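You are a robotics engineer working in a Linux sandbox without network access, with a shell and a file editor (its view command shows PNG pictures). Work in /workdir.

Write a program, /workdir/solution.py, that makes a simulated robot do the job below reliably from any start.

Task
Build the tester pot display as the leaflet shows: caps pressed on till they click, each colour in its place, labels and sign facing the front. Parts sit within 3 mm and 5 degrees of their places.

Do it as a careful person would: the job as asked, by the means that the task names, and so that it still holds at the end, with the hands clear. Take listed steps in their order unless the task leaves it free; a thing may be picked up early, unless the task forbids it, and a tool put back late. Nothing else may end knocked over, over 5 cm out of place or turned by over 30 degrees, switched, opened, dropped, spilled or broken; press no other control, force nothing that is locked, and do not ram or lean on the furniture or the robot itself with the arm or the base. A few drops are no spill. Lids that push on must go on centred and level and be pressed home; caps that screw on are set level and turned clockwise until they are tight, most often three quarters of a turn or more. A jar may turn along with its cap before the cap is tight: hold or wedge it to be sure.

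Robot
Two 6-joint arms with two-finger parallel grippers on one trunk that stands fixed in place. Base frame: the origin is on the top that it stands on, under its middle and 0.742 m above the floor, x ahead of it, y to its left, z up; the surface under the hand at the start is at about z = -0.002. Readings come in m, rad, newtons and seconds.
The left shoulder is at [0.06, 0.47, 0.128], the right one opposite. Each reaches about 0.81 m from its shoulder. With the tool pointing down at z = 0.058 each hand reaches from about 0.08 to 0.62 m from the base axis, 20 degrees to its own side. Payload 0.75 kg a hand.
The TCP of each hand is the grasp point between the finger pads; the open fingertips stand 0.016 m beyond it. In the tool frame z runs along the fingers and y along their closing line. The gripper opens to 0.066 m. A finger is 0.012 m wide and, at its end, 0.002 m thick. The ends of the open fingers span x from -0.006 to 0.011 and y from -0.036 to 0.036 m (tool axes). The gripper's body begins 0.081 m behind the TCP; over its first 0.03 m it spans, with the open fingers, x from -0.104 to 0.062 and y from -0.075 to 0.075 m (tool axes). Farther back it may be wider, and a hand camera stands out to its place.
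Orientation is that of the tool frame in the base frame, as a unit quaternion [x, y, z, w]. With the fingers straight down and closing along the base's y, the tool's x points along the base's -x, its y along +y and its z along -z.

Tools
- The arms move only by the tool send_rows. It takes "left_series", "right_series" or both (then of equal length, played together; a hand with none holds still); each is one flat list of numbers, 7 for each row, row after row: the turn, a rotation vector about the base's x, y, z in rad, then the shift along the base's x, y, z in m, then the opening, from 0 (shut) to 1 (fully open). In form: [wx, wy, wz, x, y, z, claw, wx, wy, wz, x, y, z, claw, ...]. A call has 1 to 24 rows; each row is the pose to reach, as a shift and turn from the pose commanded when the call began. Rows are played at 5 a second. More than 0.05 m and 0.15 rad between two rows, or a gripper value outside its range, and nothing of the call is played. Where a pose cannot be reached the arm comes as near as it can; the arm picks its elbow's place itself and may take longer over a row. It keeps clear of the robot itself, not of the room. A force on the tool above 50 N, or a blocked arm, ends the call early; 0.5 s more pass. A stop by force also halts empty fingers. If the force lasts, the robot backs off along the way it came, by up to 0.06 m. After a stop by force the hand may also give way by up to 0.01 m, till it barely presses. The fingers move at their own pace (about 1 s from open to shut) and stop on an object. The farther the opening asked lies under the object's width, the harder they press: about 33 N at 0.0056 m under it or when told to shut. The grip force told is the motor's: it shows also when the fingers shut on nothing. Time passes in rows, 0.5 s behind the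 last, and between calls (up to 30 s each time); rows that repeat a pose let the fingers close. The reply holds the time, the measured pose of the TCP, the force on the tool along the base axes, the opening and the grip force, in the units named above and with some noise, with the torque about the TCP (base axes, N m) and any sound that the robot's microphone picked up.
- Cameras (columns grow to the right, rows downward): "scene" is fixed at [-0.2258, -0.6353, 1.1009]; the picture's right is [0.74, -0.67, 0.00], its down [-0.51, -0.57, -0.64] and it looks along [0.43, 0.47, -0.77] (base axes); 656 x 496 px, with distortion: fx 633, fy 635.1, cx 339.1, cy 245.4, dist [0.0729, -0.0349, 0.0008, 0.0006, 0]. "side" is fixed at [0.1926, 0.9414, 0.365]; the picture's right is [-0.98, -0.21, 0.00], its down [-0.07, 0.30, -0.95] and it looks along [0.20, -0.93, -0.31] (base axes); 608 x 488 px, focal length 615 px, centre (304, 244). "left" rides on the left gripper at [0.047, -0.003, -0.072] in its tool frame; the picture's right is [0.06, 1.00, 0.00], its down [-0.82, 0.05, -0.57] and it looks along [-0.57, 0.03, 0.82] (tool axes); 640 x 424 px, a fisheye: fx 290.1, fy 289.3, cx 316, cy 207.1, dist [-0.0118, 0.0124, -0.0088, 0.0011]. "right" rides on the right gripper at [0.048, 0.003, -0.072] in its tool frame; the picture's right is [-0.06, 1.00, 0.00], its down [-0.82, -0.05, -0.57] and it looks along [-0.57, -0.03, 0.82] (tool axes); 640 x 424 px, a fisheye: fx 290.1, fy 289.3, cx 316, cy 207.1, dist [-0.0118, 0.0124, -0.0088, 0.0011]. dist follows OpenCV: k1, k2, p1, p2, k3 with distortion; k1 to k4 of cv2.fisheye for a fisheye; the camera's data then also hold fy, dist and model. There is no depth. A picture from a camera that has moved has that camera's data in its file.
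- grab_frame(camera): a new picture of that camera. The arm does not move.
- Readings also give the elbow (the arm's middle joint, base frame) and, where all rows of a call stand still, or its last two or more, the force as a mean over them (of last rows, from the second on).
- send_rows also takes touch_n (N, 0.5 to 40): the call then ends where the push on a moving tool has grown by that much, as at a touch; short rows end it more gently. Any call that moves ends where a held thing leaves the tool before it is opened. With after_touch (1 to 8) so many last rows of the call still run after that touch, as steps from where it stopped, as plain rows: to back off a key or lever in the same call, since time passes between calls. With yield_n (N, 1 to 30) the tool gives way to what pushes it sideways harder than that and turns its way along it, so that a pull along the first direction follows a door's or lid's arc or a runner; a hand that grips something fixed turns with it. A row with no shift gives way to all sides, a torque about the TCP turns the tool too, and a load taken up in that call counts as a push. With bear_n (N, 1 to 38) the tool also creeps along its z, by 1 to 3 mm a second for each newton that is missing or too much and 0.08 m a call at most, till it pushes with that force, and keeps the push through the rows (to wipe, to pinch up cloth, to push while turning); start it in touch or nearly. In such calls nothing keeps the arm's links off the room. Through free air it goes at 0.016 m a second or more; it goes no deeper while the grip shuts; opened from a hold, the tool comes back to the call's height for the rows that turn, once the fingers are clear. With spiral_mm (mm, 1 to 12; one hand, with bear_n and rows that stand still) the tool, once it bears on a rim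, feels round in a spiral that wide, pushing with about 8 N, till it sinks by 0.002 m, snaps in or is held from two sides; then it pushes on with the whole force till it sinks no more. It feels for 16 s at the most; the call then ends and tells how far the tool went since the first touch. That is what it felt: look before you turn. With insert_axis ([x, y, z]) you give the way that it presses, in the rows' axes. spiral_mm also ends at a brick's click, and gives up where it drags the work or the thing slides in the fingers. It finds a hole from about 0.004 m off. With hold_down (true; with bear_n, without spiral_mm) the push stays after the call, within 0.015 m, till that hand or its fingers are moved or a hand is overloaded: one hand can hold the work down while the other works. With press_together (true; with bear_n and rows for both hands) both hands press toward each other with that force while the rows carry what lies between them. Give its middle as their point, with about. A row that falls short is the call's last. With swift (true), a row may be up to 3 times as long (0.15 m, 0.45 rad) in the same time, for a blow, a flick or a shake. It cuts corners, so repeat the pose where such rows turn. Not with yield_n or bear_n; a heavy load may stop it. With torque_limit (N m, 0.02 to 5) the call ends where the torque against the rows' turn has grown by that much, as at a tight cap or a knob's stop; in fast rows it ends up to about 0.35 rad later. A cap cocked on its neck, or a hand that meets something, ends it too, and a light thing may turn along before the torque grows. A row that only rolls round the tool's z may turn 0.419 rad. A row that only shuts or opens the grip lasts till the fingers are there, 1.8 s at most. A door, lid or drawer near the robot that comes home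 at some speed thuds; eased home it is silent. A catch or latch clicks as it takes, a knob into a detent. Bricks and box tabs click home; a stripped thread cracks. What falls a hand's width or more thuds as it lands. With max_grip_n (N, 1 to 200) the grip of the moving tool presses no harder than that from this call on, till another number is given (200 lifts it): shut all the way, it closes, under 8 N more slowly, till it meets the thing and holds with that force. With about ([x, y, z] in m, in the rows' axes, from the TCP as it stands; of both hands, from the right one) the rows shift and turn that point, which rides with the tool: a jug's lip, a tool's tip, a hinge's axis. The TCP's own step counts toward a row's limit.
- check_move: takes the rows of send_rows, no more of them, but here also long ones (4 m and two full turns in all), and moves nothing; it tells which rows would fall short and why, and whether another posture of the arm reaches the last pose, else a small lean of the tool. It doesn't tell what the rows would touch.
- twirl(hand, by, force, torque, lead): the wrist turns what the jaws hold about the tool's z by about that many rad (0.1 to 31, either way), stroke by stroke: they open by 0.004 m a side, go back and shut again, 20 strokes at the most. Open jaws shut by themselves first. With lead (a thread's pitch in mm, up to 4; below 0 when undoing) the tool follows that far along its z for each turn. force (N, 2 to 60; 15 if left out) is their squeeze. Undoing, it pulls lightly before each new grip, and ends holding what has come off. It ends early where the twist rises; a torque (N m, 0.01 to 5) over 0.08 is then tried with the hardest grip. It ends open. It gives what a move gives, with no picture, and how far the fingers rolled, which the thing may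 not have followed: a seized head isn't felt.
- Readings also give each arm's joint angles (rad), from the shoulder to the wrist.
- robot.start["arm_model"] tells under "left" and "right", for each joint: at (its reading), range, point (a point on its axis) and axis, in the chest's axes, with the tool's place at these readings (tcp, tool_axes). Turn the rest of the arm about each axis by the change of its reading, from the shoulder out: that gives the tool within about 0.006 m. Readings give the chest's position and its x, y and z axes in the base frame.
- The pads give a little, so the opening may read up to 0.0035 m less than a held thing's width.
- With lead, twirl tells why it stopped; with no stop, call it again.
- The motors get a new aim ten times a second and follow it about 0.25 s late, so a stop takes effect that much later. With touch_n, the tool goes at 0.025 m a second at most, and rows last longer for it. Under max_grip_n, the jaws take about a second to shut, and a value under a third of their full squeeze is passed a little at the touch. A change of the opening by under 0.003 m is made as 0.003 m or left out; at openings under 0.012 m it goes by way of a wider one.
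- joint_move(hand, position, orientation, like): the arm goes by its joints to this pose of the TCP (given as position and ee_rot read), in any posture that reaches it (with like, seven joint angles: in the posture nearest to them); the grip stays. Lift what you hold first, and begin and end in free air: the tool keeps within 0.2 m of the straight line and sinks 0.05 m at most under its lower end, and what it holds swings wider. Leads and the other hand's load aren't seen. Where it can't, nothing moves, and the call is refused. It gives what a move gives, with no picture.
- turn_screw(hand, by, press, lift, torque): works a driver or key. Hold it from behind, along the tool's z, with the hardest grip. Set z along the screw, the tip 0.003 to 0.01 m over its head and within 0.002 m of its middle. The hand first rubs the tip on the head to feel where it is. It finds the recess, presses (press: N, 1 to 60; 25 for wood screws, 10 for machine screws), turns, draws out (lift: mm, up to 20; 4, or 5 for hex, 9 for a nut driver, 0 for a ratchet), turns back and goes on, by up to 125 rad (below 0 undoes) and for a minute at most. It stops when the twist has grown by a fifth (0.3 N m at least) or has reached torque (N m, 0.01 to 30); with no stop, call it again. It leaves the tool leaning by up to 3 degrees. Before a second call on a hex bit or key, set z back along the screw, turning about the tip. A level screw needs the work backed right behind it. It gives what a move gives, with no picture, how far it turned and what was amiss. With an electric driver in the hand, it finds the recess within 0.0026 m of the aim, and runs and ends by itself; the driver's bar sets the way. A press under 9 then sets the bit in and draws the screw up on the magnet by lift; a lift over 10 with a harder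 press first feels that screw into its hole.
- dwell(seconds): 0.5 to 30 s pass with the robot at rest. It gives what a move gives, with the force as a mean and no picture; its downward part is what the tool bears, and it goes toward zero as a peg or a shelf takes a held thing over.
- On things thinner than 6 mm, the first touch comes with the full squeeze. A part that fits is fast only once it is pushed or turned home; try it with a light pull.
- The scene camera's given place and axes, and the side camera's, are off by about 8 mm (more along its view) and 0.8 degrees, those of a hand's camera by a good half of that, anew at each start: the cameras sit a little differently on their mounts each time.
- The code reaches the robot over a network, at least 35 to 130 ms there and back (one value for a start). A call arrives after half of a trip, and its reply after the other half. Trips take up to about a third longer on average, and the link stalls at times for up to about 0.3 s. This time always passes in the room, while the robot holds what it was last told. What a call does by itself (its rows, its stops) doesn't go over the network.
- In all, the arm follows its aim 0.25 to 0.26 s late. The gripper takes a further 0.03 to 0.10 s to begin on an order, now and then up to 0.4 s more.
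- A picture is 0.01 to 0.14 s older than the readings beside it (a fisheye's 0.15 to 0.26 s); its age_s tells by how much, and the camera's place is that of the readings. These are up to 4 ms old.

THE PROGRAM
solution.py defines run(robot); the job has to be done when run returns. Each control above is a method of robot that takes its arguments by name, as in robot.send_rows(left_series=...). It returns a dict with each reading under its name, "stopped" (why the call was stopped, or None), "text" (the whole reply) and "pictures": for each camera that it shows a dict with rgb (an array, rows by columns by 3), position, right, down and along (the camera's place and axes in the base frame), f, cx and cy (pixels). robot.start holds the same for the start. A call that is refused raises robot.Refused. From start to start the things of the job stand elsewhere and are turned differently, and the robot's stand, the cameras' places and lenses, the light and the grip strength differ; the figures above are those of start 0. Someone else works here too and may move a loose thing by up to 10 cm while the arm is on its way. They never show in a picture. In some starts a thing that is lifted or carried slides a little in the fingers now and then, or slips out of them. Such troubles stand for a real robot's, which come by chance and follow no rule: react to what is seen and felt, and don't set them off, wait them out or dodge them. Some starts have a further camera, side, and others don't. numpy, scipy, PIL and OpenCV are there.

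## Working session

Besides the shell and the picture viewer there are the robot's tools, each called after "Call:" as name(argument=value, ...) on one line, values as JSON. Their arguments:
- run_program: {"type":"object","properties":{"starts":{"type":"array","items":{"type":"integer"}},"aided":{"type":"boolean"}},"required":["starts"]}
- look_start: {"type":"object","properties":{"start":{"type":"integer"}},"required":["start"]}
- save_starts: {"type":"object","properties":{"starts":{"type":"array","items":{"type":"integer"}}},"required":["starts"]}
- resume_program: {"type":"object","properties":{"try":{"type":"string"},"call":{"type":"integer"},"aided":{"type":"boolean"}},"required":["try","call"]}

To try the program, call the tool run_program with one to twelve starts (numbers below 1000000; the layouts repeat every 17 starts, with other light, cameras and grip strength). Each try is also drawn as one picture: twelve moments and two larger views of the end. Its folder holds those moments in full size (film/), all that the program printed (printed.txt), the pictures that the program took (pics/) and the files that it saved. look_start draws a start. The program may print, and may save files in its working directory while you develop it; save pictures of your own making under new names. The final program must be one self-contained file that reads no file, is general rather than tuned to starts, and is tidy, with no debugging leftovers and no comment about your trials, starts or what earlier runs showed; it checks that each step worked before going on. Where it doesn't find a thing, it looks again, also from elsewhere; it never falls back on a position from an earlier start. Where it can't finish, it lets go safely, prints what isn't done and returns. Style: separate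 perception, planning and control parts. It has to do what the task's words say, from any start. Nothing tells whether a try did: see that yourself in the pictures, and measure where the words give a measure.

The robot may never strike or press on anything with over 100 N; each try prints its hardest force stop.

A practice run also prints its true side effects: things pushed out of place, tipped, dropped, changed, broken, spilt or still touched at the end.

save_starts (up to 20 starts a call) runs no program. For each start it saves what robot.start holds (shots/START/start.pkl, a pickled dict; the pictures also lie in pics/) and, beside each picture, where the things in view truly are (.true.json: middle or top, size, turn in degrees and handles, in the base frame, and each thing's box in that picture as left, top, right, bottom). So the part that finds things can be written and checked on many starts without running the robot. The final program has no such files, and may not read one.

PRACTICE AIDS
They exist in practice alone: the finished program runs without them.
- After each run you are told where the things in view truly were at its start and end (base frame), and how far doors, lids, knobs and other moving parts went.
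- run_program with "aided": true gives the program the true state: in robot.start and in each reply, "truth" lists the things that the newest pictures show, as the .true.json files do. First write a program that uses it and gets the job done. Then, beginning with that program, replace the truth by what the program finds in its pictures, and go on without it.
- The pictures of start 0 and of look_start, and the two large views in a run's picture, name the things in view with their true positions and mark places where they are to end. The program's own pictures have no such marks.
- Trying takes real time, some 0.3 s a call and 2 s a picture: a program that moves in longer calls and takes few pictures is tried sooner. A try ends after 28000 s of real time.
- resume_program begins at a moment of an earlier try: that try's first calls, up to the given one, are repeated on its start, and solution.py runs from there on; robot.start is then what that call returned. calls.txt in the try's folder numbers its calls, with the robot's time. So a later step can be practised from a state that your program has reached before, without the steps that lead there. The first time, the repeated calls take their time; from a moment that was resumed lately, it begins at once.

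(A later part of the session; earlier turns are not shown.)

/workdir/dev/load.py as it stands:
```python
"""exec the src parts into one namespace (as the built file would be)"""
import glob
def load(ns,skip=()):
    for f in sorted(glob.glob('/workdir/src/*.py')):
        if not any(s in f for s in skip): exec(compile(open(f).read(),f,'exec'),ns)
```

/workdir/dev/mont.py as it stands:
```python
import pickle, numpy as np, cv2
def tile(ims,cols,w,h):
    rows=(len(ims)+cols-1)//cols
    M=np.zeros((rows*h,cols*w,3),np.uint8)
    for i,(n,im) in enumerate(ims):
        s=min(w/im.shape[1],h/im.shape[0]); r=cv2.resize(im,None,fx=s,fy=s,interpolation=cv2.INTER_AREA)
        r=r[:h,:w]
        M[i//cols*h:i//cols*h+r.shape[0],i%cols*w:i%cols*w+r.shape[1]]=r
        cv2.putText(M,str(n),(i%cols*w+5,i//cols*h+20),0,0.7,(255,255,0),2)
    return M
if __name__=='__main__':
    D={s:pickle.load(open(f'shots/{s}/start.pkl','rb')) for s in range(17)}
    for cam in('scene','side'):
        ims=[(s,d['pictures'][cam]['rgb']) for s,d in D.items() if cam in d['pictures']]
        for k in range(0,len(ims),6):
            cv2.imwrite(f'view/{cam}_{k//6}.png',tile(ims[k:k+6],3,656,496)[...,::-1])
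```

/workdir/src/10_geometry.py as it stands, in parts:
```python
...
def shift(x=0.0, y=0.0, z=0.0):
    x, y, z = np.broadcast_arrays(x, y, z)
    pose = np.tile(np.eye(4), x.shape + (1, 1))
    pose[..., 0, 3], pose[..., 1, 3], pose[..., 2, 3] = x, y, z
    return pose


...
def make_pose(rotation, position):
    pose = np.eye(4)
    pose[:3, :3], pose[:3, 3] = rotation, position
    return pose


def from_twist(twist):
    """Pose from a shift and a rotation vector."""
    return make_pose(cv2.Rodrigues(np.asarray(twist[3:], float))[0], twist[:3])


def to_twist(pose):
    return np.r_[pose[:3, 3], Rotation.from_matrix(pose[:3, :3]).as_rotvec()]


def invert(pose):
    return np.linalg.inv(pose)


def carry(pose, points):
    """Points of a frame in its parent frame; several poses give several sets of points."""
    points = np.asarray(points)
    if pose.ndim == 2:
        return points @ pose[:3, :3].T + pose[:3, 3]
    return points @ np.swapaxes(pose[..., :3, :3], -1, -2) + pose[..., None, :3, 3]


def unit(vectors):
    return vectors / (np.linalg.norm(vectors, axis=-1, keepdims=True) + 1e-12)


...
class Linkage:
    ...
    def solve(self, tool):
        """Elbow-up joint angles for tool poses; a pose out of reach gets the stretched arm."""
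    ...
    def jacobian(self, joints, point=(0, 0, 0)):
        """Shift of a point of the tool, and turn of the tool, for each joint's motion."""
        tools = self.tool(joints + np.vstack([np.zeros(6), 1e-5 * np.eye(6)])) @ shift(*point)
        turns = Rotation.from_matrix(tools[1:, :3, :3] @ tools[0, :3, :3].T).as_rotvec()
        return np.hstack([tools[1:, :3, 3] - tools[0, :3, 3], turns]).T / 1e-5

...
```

View /workdir/view/a.png

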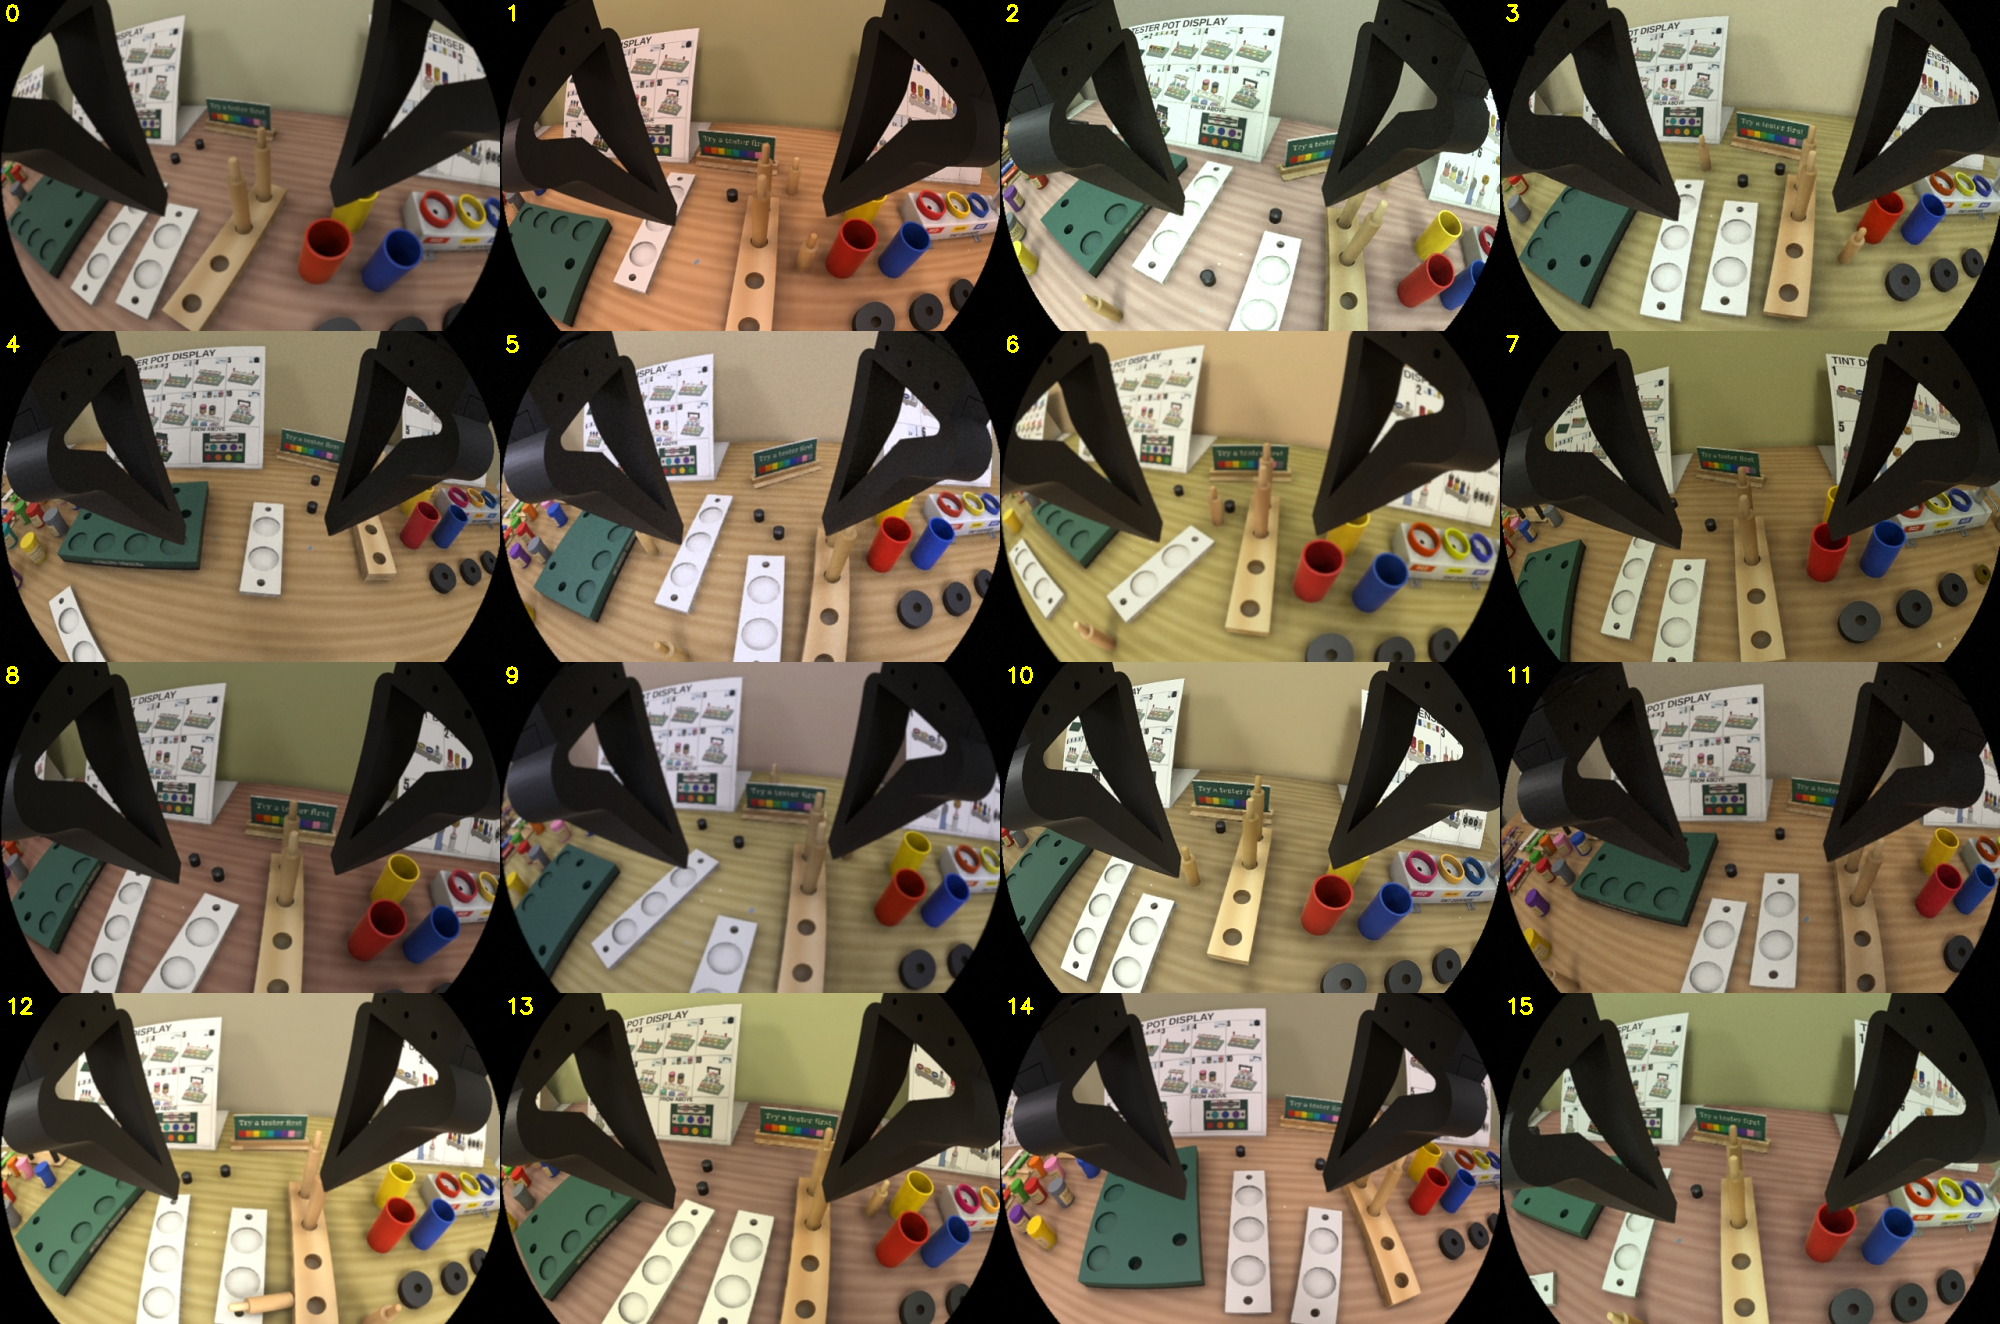

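```bash
cd /workdir && cat > src/20_solids.py <<'EOF'


class Solids:
    """A set of boxes and drums, for lines of sight and for clearances."""

    def __init__(self, poses=(), halves=(), drums=()):
        self.poses = np.array(poses, float).reshape(-1, 4, 4)
        self.halves = np.array(halves, float).reshape(-1, 3)
        self.drums = np.array(drums, bool)

    def __add__(self, other):
        return Solids(np.r_[self.poses, other.poses], np.r_[self.halves, other.halves],
                      np.r_[self.drums, other.drums])

    def at(self, pose):
        return Solids(pose @ self.poses, self.halves, self.drums)

    def grown(self, margin):
        return Solids(self.poses, np.maximum(self.halves + margin, 0.2 * MM), self.drums)

    def near(self, point, distance):
        keep = self.distances(np.reshape(point, (1, 3)))[:, 0] < distance
        return Solids(self.poses[keep], self.halves[keep], self.drums[keep])

    def local(self, points):
        return (points[None] - self.poses[:, None, :3, 3]) @ self.poses[:, :3, :3]

    def distances(self, points):
        """Signed distance of each point from each solid."""
        local = np.abs(self.local(points))
        excess = local - self.halves[:, None]
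        radial = np.hypot(local[self.drums, :, 0], local[self.drums, :, 1])
        excess[self.drums, :, 0] = radial - self.halves[self.drums, :1]
        excess[self.drums, :, 1] = -1
        outside = np.maximum(excess, 0)
        deepest = np.maximum(np.maximum(excess[..., 0], excess[..., 1]), excess[..., 2])
        return np.sqrt(np.einsum("mnk,mnk->mn", outside, outside)) + np.minimum(deepest, 0)

    def distance(self, points):
        return self.distances(points).min(0, initial=1.0)

    def hide(self, eye, points):
        """Which points lie behind a solid, seen from the eye."""
        start = self.local(eye[None])
        ray = self.local(points) - start
        ray[np.abs(ray) < 1e-9] = 1e-9
        middle, span = -start / ray, self.halves[:, None] / np.abs(ray)
        flat, foot = ray[self.drums, :, :2], start[self.drums, :, :2]
        square = (flat ** 2).sum(-1)
        nearest = -(flat * foot).sum(-1) / square
        chord = nearest ** 2 - ((foot ** 2).sum(-1) - self.halves[self.drums, :1] ** 2) / square
        middle[self.drums, :, :2] = nearest[..., None]
        span[self.drums, :, :2] = np.where(chord > 0, np.sqrt(np.abs(chord)), -1)[..., None]
        enter, leave = (middle - span).max(-1), (middle + span).min(-1)
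        return ((enter < leave) & (enter < 1) & (leave > 0)).any(0)


def box(low, high):
    low, high = np.array(low, float), np.array(high, float)
    return Solids(shift(*(low + high) / 2), (high - low) / 2, [False])


def drum(radius, bottom, top, x=0.0, y=0.0):
    return Solids(shift(x, y, (bottom + top) / 2), [radius, radius, (top - bottom) / 2], [True])


def rod(start, end, radius):
    axis = unit(end - start)
    side = unit(np.cross(axis, [0.3, 0.5, 0.8]))
    pose = make_pose(np.c_[side, np.cross(axis, side), axis], (start + end) / 2)
    return Solids(pose, [radius, radius, np.linalg.norm(end - start) / 2], [True])


UP = np.array([0.0, 0.0, 1.0])


class Shape:
    """What a kind of thing looks like: its solids, and the edges that a picture shows of it.

    An edge sample holds its place, its direction (as long as the piece it stands for), the normals
    of the two faces that meet there, and the way to its darker side if that is known.
    `tone` is -1 for a thing darker than what lies round it and 1 for a lighter one.
    """

    def __init__(self, tone=0, spacing=3 * MM):
        self.tone, self.spacing = tone, spacing
        self.solids = Solids()
        self.edges = np.zeros((0, 5, 3))
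        self.flanks = np.zeros((0, 6))

    def _shares(self, length, least=2):
        count = max(least, int(round(length / self.spacing)))
        return (np.arange(count)[:, None] + 0.5) / count

    def _add(self, points, pieces, first, second, darker=None):
        darker = self.tone * (np.asarray(first) + second) if darker is None else darker
        self.edges = np.r_[self.edges, np.stack(np.broadcast_arrays(points, pieces, first, second, darker), 1)]

    def line(self, start, end, first, second, darker=None):
        start, way = np.array(start, float), np.subtract(end, start)
        shares = self._shares(np.linalg.norm(way))
        self._add(start + shares * way, way / len(shares), np.array(first, float), np.array(second, float), darker)

    def circle(self, radius, z, x=0.0, y=0.0, face=1, sunk=False):
        """The rim of a drum's top (face 1) or bottom (face -1), or that of a hole sunk into a top."""
        angles = 2 * np.pi * self._shares(2 * np.pi * radius, least=12)[:, 0]
        out = np.c_[np.cos(angles), np.sin(angles), 0 * angles]
        pieces = np.cross(UP, out) * 2 * np.pi * radius / len(angles)
        self._add([x, y, z] + radius * out, pieces, face * UP, face * UP if sunk else out, -out if sunk else None)

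    def flank(self, radius, bottom, top, x=0.0, y=0.0, top_radius=None):
        """A round side, whose outline depends on where it is seen from."""
        growth = 0 if top_radius is None else top_radius - radius
        shares = self._shares(top - bottom)
        rows = np.broadcast_arrays(x, y, bottom + shares * (top - bottom), radius + shares * growth,
                                   growth / (top - bottom), (top - bottom) / len(shares))
        self.flanks = np.r_[self.flanks, np.hstack(rows)]

    def add_drum(self, radius, bottom, top, x=0.0, y=0.0, rims=(-1, 1)):
        self.solids += drum(radius, bottom, top, x, y)
        self.flank(radius, bottom, top, x, y)
        for face in rims:
            self.circle(radius, top if face > 0 else bottom, x, y, face)

    def add_box(self, length, width, bottom, top):
        self.solids += box([-length / 2, -width / 2, bottom], [length / 2, width / 2, top])
        middle, half = np.array([0, 0, bottom + top]) / 2, np.diag([length, width, top - bottom]) / 2
        for axis, a, b in itertools.product(range(3), (-1, 1), (-1, 1)):
            first, second = a * half[axis - 1], b * half[axis - 2]
            centre = middle + first + second
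            self.line(centre - half[axis], centre + half[axis], unit(first), unit(second))

    def outline(self, eye):
        """Places, directions and darker sides of the edges that face an eye in the thing's frame."""
        points, pieces, first, second, darker = np.moveaxis(self.edges, 1, 0)
        sight = unit(eye - points)
        facing = np.sort([(first * sight).sum(1), (second * sight).sum(1)], 0)
        crease = (facing[0] > 0) & ((first * second).sum(1) < 0.99)
        keep = (facing[1] > 0.08) & ~(crease & (facing[0] < 0.15))
        parts = [(points[keep], pieces[keep], (darker * ~crease[:, None])[keep])]
        centres, (radii, slopes, lengths) = self.flanks[:, :3], self.flanks[:, 3:].T
        offset = eye - centres
        cosine = (radii + slopes * offset[:, 2]) / (np.hypot(offset[:, 0], offset[:, 1]) + 1e-9)
        keep = np.abs(cosine) < 0.97
        for sign in (-1, 1):
            angles = np.arctan2(offset[:, 1], offset[:, 0]) + sign * np.arccos(np.clip(cosine, -1, 1))
            out = np.c_[np.cos(angles), np.sin(angles), 0 * angles]
            parts.append(((centres + radii[:, None] * out)[keep],
                          ((UP + slopes[:, None] * out) * lengths[:, None])[keep], self.tone * out[keep]))
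        points, pieces, darker = (np.vstack(column) for column in zip(*parts))
        keep = ~self.solids.grown(-0.6 * MM).hide(eye, points)
        return points[keep], pieces[keep], darker[keep]
EOF
cat > src/30_view.py <<'EOF'


# ======================================================================================
# Perception: pictures and edge fits
# ======================================================================================

class Lens:
    """The fisheye of a hand camera."""

    FIELD = 63 * DEG

    def __init__(self, picture):
        self.focal = np.array([picture["f"], picture.get("fy", picture["f"])])
        self.centre = np.array([picture["cx"], picture["cy"]])
        self.distortion = np.array(picture["dist"], float)[:4]
        self.height, self.width = picture["rgb"].shape[:2]
        self.rays = self.ray(np.dstack(np.meshgrid(np.arange(self.width), np.arange(self.height))))
        self.rays = self.rays.astype(np.float32)

    def _stretch(self, angle):
        square, (a, b, c, d) = np.minimum(angle * angle, 2.5), self.distortion.tolist()
        return 1 + square * (a + square * (b + square * (c + square * d)))

    def project(self, points):
        across = np.sqrt(points[..., 0] ** 2 + points[..., 1] ** 2) + 1e-9
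        angle = np.arctan2(across, points[..., 2])
        scale = angle * self._stretch(angle) / across
        return points[..., :2] * scale[..., None] * self.focal.astype(points.dtype) + self.centre.astype(points.dtype)

    def ray(self, pixels):
        flat = (pixels - self.centre) / self.focal
        angle = radius = np.linalg.norm(flat, axis=-1, keepdims=True) + 1e-9
        for _ in range(5):
            angle = radius / self._stretch(angle)
        return np.concatenate([flat / radius * np.sin(angle), np.cos(angle)], -1)

    def covered(self, corners, margin):
        """Pixels behind the convex hull of some points of the camera's frame."""
        corners = unit(corners)
        front = unit(corners.mean(0))
        right = unit(np.cross([0, 1, 0], front))
        flat = corners @ np.c_[right, np.cross(front, right)] / np.maximum(corners @ front, 0.02)[:, None]
        hull = corners[cv2.convexHull(flat.astype(np.float32), returnPoints=False)[:, 0]]
        walls = unit(np.cross(hull, np.roll(hull, 1, 0)))
        walls *= np.sign(walls @ front)[:, None]
        inside = (self.rays[::2, ::2] @ walls.T.astype(np.float32)).min(-1) > -margin
        return cv2.resize(inside.astype(np.uint8), (self.width, self.height)) > 0


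def sample(image, pixels, outside=0):
    """Values of an image at an array of pixel places."""
    flat = np.asarray(pixels, np.float32).reshape(-1, 2)
    count = len(flat)
    rows = np.resize(flat, (count // 1024 + 1, 1024, 2)) if count else np.zeros((1, 1024, 2), np.float32)
    values = cv2.remap(image, rows, None, cv2.INTER_LINEAR, borderValue=outside)
    return values.reshape((-1,) + image.shape[2:])[:count].reshape(np.shape(pixels)[:-1] + image.shape[2:])


@dataclass(eq=False)
class View:
    """One picture of a hand camera, with the arm's state at that moment."""
    side: str
    lens: Lens
    rgb: np.ndarray
    read_joints: np.ndarray
    gap: float
    pose: np.ndarray = None
    tool: np.ndarray = None
    clear: np.ndarray = None
    screens: Solids = field(default_factory=Solids)

    @property
    def eye(self):
        return self.pose[:3, 3]

    def project(self, points):
        pose = self.pose.astype(points.dtype)
        return self.lens.project((points - pose[:3, 3]) @ pose[:3, :3])

    def shows(self, points, others=None):
        """Which points are in the picture, with nothing in front of them."""
        seen = sample(self.clear, self.project(points)) > 254
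        screens = self.screens if others is None else self.screens + others
        seen[seen] = ~screens.hide(self.eye, points[seen])
        return seen


class EdgeEvidence:
    """Where a picture has edges close to those of a shape at a given pose."""

    CHOICES = 3

    def __init__(self, shape, pose, view, others, reach):
        points, pieces, darker = shape.outline(carry(invert(pose), view.eye))
        seen = view.shows(carry(pose, points), others)
        points, pieces, darker = points[seen], pieces[seen], darker[seen]
        moved = view.project(carry(pose, points + 1e-4 * np.r_[np.zeros((1, 3)), np.eye(3)][:, None]))
        self.pixels, slopes = moved[0], (moved[1:] - moved[0]) / 1e-4
        along = np.einsum("nk,kni->ni", pieces, slopes)
        self.normals = unit(along)[:, ::-1] * [1, -1]
        pull = np.einsum("kni,ni->nk", slopes, self.normals)
        self.jacobian = np.c_[pull, np.cross(points, pull)]
        self.weights = np.minimum(np.linalg.norm(along, axis=1) / 4, 1)
        self.offsets, self.strengths = self._search(view, np.sign((pull * darker).sum(1)), reach)

    def _search(self, view, darker, reach):
        steps = np.arange(-reach - 2, reach + 2.1, 0.5)
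        lines = self.pixels[:, None] + steps[:, None] * self.normals[:, None]
        beside = 1.2 * (self.normals[:, ::-1] * [1, -1])[:, None]
        profile = sum(sample(view.rgb, lines + k * beside).astype(np.float32) for k in (-1, 0, 1)) / 3
        profile = (profile[:, :-2] + profile[:, 1:-1] + profile[:, 2:]) / 3
        change = profile[:, 4:] - profile[:, :-4]
        grey = change.mean(-1)
        size = np.sqrt(grey ** 2 + 1.5 * ((change - grey[..., None]) ** 2).sum(-1))
        size = np.where(darker[:, None] * grey > 0, 0.15 * size, size)
        usable = sample(view.clear, lines[:, 4:-4]) > 254
        before, peak, after = size[:, :-2], size[:, 1:-1], size[:, 2:]
        floor = 2.5 + 0.035 * profile[:, 3:-3].mean(-1)
        strength = np.where((peak >= before) & (peak > after) & usable, peak ** 2 / (peak ** 2 + floor ** 2), 0)
        strength *= np.sqrt(peak / (peak.max(1, keepdims=True, initial=0) + 1e-6))
        place = steps[4:-4] + 0.25 * (before - after) / np.minimum(before - 2 * peak + after, -1e-6)
        best = np.argsort(-strength, 1)[:, :self.CHOICES]
        strength = np.take_along_axis(strength, best, 1)
        return np.where(strength > 0, np.take_along_axis(place, best, 1), 0), strength

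    def match(self, twist, spread):
        """For each sample, how far the likeliest edge lies from it and how much that counts."""
        misses = self.offsets - (self.jacobian @ twist)[:, None]
        trust = self.strengths / (1 + (misses / spread) ** 2) ** 2
        rows, best = np.arange(len(misses)), trust.argmax(1)
        return misses[rows, best], trust[rows, best] * self.weights

    def equations(self, twist, spread, wobble):
        """Normal equations of the pose, loosened by how much the camera's own pose may wobble."""
        misses, trust = self.match(twist, spread)
        weighted = self.jacobian.T * trust / max(0.5 * spread, 0.7) ** 2
        matrix = weighted @ self.jacobian
        loosen = np.linalg.inv(np.eye(6) + matrix * wobble ** 2)
        return loosen @ matrix, loosen @ (weighted @ misses)


@dataclass
class Fit:
    pose: np.ndarray
    information: np.ndarray
    support: float
    amount: float

    def spread(self, point=(0, 0, 0)):
        """Uncertainty of a point of the thing, along the thing's axes."""
        lever = np.c_[np.eye(3), np.cross(np.eye(3), point).T]
        return np.sqrt(np.diag(lever @ np.linalg.inv(self.information + np.eye(6)) @ lever.T))


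def freedom(x, y, z, about_x, about_y, about_z):
    """How far a pose may be off, in millimetres and degrees."""
    return np.array([x * MM, y * MM, z * MM, about_x * DEG, about_y * DEG, about_z * DEG])


def fit_pose(shape, pose, views, leeway, others=None, reaches=(8, 4, 2), expected=None, frame=None,
             wobble=freedom(0.25, 0.25, 0.25, 0.1, 0.1, 0.1)):
    """Move a shape onto the edges in some pictures.

    `leeway` tells how far it may be from the expected pose, along the axes of `frame`
    (by default its own). The fit's support is the share of its visible edges that were found.
    """
    expected = pose if expected is None else expected
    frame = expected if frame is None else frame
    for reach in reaches:
        evidence = [EdgeEvidence(shape, pose, view, others, reach) for view in views]
        evidence = [each for each in evidence if len(each.weights) > 3]
        local = invert(frame) @ pose
        adjoint = np.kron(np.eye(2), local[:3, :3])
        adjoint[:3, 3:] = np.cross(local[:3, 3], local[:3, :3].T).T
        prior = adjoint / leeway[:, None]
        strayed = to_twist(invert(frame) @ pose @ invert(expected) @ frame) / leeway
        twist, information = np.zeros(6), np.zeros((6, 6))
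        for spread in np.geomspace(reach, max(0.4 * reach, 1.2), 5):
            terms = [each.equations(twist, spread, wobble) for each in evidence]
            information = sum((matrix for matrix, _ in terms), np.zeros((6, 6)))
            pull = sum(vector for _, vector in terms) - prior.T @ (strayed + prior @ twist)
            twist = twist + np.linalg.solve(information + prior.T @ prior, pull)
        pose = pose @ from_twist(twist)
    amount = sum(each.weights.sum() for each in evidence)
    found = sum(each.match(twist, 2.0)[1].sum() for each in evidence)
    return Fit(pose, (information + information.T) / 2, found / (amount + 3), amount)
EOF
cat > src/25_kit.py <<'EOF'


# ======================================================================================
# The kit and the hand (each thing's frame lies in the middle of its underside; -y is its front)
# ======================================================================================

BASE_SIZE = (270 * MM, 186 * MM, 26 * MM)
RECESS_RADIUS, SOCKET_RADIUS = 22 * MM, 10 * MM
PITCH, FRONT_ROW = 64 * MM, -63.7 * MM
SHORT_SOCKET, LONG_SOCKET = (105.4 * MM, 0.4 * MM), (73.5 * MM, 64.6 * MM)


def row_of(count):
    return (np.arange(count) - (count - 1) / 2) * PITCH


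def base_shape():
    shape = Shape(tone=-1, spacing=5 * MM)
    length, width, height = BASE_SIZE
    shape.add_box(length, width, 0, height)
    for x in row_of(4):
        shape.circle(RECESS_RADIUS, height, x, FRONT_ROW, sunk=True)
    for (x, y), sign in itertools.product((SHORT_SOCKET, LONG_SOCKET), (-1, 1)):
        shape.circle(SOCKET_RADIUS, height, sign * x, y, sunk=True)
    return shape
EOF
python - <<'EOF'
import pickle
for s in (0,1,2,5):
    D=pickle.load(open(f'/workdir/data/survey{s}.pkl','rb'))
    for h in('left','right'):
        P=D['start']['pictures'][h]; print({k:P[k] for k in('f','fy','cx','cy','dist')},P['rgb'].shape)
EOF
```

```text
{'f': 290.1, 'fy': 289.3, 'cx': 316.0, 'cy': 207.1, 'dist': array([-0.0118,  0.0124, -0.0088,  0.0011])} (424, 640, 3)
{'f': 290.1, 'fy': 289.3, 'cx': 316.0, 'cy': 207.1, 'dist': array([-0.0118,  0.0124, -0.0088,  0.0011])} (424, 640, 3)
{'f': 290.1, 'fy': 289.3, 'cx': 316.0, 'cy': 207.1, 'dist': array([-0.0118,  0.0124, -0.0088,  0.0011])} (424, 640, 3)
{'f': 290.1, 'fy': 289.3, 'cx': 316.0, 'cy': 207.1, 'dist': array([-0.0118,  0.0124, -0.0088,  0.0011])} (424, 640, 3)
{'f': 290.1, 'fy': 289.3, 'cx': 316.0, 'cy': 207.1, 'dist': array([-0.0118,  0.0124, -0.0088,  0.0011])} (424, 640, 3)
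{'f': 290.1, 'fy': 289.3, 'cx': 316.0, 'cy': 207.1, 'dist': array([-0.0118,  0.0124, -0.0088,  0.0011])} (424, 640, 3)
{'f': 290.1, 'fy': 289.3, 'cx': 316.0, 'cy': 207.1, 'dist': array([-0.0118,  0.0124, -0.0088,  0.0011])} (424, 640, 3)
{'f': 290.1, 'fy': 289.3, 'cx': 316.0, 'cy': 207.1, 'dist': array([-0.0118,  0.0124, -0.0088,  0.0011])} (424, 640, 3)
```

```bash
cd /workdir && cat > dev/pt.py <<'EOF'
"""dev helpers for perception"""
import sys,pickle,time; sys.path.insert(0,'/workdir/dev')
from load import load; load(globals())
from scipy.spatial import cKDTree
from mont import tile
np.set_printoptions(linewidth=200,suppress=True,precision=2)
def campose(P):
    u,_,vt=np.linalg.svd(np.array([P['right'],P['down'],P['along']],float).T); return make_pose(u@vt,P['position'])
def rtool(r,h): return make_pose(Rotation.from_quat(r[h+'_ee_rot']).as_matrix(),r[h+'_position'])
def rd(P,h): return P['r'][h] if h in P['r'] else P['r']
def draw(view,shape,pose,others=None,im=None,s=2,col=(255,0,0),gamma=.7):
    if im is None: im=cv2.resize((255*(view.rgb/255.)**gamma).astype(np.uint8),None,fx=s,fy=s,interpolation=cv2.INTER_CUBIC)
    p,t,_=shape.outline(carry(invert(pose),view.eye)); ok=view.shows(carry(pose,p),others)
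    for a,b in zip(view.project(carry(pose,(p-.2*t)[ok])),view.project(carry(pose,(p+.2*t)[ok]))):
        cv2.line(im,tuple(np.int32(((a+.5)*s-.5)*16)),tuple(np.int32(((b+.5)*s-.5)*16)),col,1,cv2.LINE_AA,4)
    return im
def cropat(view,im,X,half,s):
    u=(view.project(np.array(X,float))+.5)*s; return cv2.getRectSubPix(im,(2*half,2*half),tuple(map(float,u)))[::-1,::-1].copy()
def show(ims,cols,f='a'):
    cv2.imwrite(f'/workdir/view/{f}.png',tile(list(enumerate(ims)),cols,ims[0].shape[1],ims[0].shape[0])[...,::-1])
def bundle(make,par,items,poses,leeway,reaches=(6,4,3,2,2,2),wob=freedom(.4,.4,.4,.1,.1,.1),psig=2e-3,fixed=()):
    """items: (pose index, view[,extra args for make]); adjusts shape parameters, poses and per-view wobble"""
    keys=[k for k in par if k not in fixed]; n=len(keys); par=dict(par); p0=dict(par); poses=list(poses); W=np.zeros((len(items),6)); T=np.zeros((len(poses),6))
    N=n+6*len(poses)+6*len(items)
    for reach in reaches:
        rows=[]
        for j,(i,v,*a) in enumerate(items):
            sh=make(par,*a); P=poses[i]@from_twist(T[i]+W[j]); e=EdgeEvidence(sh,P,v,None,reach)
            if len(e.weights)<4: continue
            eye=carry(invert(P),v.eye); pts,pcs,_=sh.outline(eye); ok=v.shows(carry(P,pts)); pts=pts[ok]; pcs=unit(pcs[ok])
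            J=np.zeros((len(pts),N))
            for c,k in enumerate(keys):
                q=make({**par,k:par[k]+5e-5},*a).outline(eye)[0]; d,ix=cKDTree(q).query(pts); D=q[ix]-pts; D-=pcs*(D*pcs).sum(1,keepdims=True)
                J[:,c]=np.where(np.linalg.norm(D,axis=1)<1.6e-4,(D*e.jacobian[:,:3]).sum(1)/5e-5,0)
            J[:,n+6*i:n+6*i+6]=e.jacobian; o=n+6*len(poses)+6*j; J[:,o:o+6]=e.jacobian; rows.append((e,J))
        sig=np.r_[np.full(n,psig),np.tile(leeway,len(poses)),np.tile(wob,len(items))]; cur=np.r_[[par[k]-p0[k] for k in keys],T.ravel(),W.ravel()]
        x=np.zeros(N)
        for sp in np.geomspace(reach,max(.4*reach,1.),5):
            H=np.diag(1/sig**2); b=-(cur+x)/sig**2; res=[]
            for e,J in rows:
                e.jacobian=J; m,t=e.match(x,sp); w=t/max(.5*sp,.7)**2; H=H+(J.T*w)@J; b=b+(J.T*w)@m; res+=list(m[t>.05])
            x=x+np.linalg.solve(H,b)
        for c,k in enumerate(keys): par[k]+=x[c]
        T+=x[n:n+6*len(poses)].reshape(-1,6); W+=x[n+6*len(poses):].reshape(-1,6)
    sd=np.sqrt(np.diag(np.linalg.inv(H)))
    print(' '.join(f'{k}={par[k]*1000:.2f}({sd[c]*1000:.2f})' for c,k in enumerate(keys)),'med %.2f'%np.median(np.abs(res)))
    return par,[poses[i]@from_twist(T[i]+W[j]) for j,(i,*_) in enumerate(items)],T
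def mmdeg(t): return np.r_[t[:3]*1000,np.degrees(t[3:])]
EOF
cat > dev/fing2.py <<'EOF'
from pt import *
S=[p for p in pickle.load(open('/workdir/runs/009_start0/data.pkl','rb'))['shots'] if p['tag']=='finger']
ex=lambda w:Rotation.from_rotvec(w).as_matrix()
MT={'left':make_pose(ex([-0.00222,-0.0046,-0.00068])@ex([-0.49069,-0.4621,1.45787]),np.array([0.04663,-0.00334,-0.07271])+[0.00061,0.00227,0.00975]),
'right':make_pose(ex([-0.00213,0.00174,0.00045])@ex([-0.46954,-0.49869,1.57479]),np.array([0.04718,0.00314,-0.07193])+[-0.00524,-0.00196,0.01054])}
lens=Lens(S[0]); clear=np.uint8(lens.rays[...,2]>np.cos(60*DEG))*255
def make(p,gap):
    s=Shape(spacing=1.5*MM)
    for k in(-1,1):
        P=lambda x,y,z:np.array([x,k*(y+gap/2),z])
        n=np.array([1.,0,0])
        s.line(P(p['ax'],p['ay'],.014),P(p['bx'],p['by'],-.028),n,n,darker=[0,-k,0])
        s.line(P(p['cx'],p['cy'],.014),P(p['dx'],p['dy'],-.036),n,n,darker=[0,k,0])
    return s
par=dict(ax=.0087,ay=.0028,bx=.016,by=.023,cx=-.0015,cy=.0004,dx=-.0165,dy=.005)
items=[(int(P['h']=='right'),View(P['h'],lens,P['rgb'],None,0,MT[P['h']],None,clear),P['r'][P['h']+'_finger_gap']) for P in S if P['r'][P['h']+'_finger_gap']>.015]
par,PS,T=bundle(make,par,items,[np.eye(4)]*2,freedom(.4,.4,.4,.1,.1,.1),reaches=(20,14,10,6,4,3,2,2),wob=freedom(.02,.02,.02,.01,.01,.01),psig=.01)
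print(mmdeg(T[0]),mmdeg(T[1]))
show([draw(items[j][1],make(par,items[j][2]),PS[j],s=1.5)[::-1,::-1].copy() for j in(0,4,6,9)],2)
EOF
cd dev && python fing2.py
```

```text
ax=8.86(0.31) ay=2.66(0.35) bx=17.34(0.31) by=21.22(0.29) cx=-2.17(0.33) cy=0.22(0.06) dx=-20.25(0.33) dy=5.31(0.06) med 0.10
[ 0.15  0.2   0.28  0.16 -0.05  0.37] [-0.15 -0.02 -0.28 -0.17  0.05  0.24]
```

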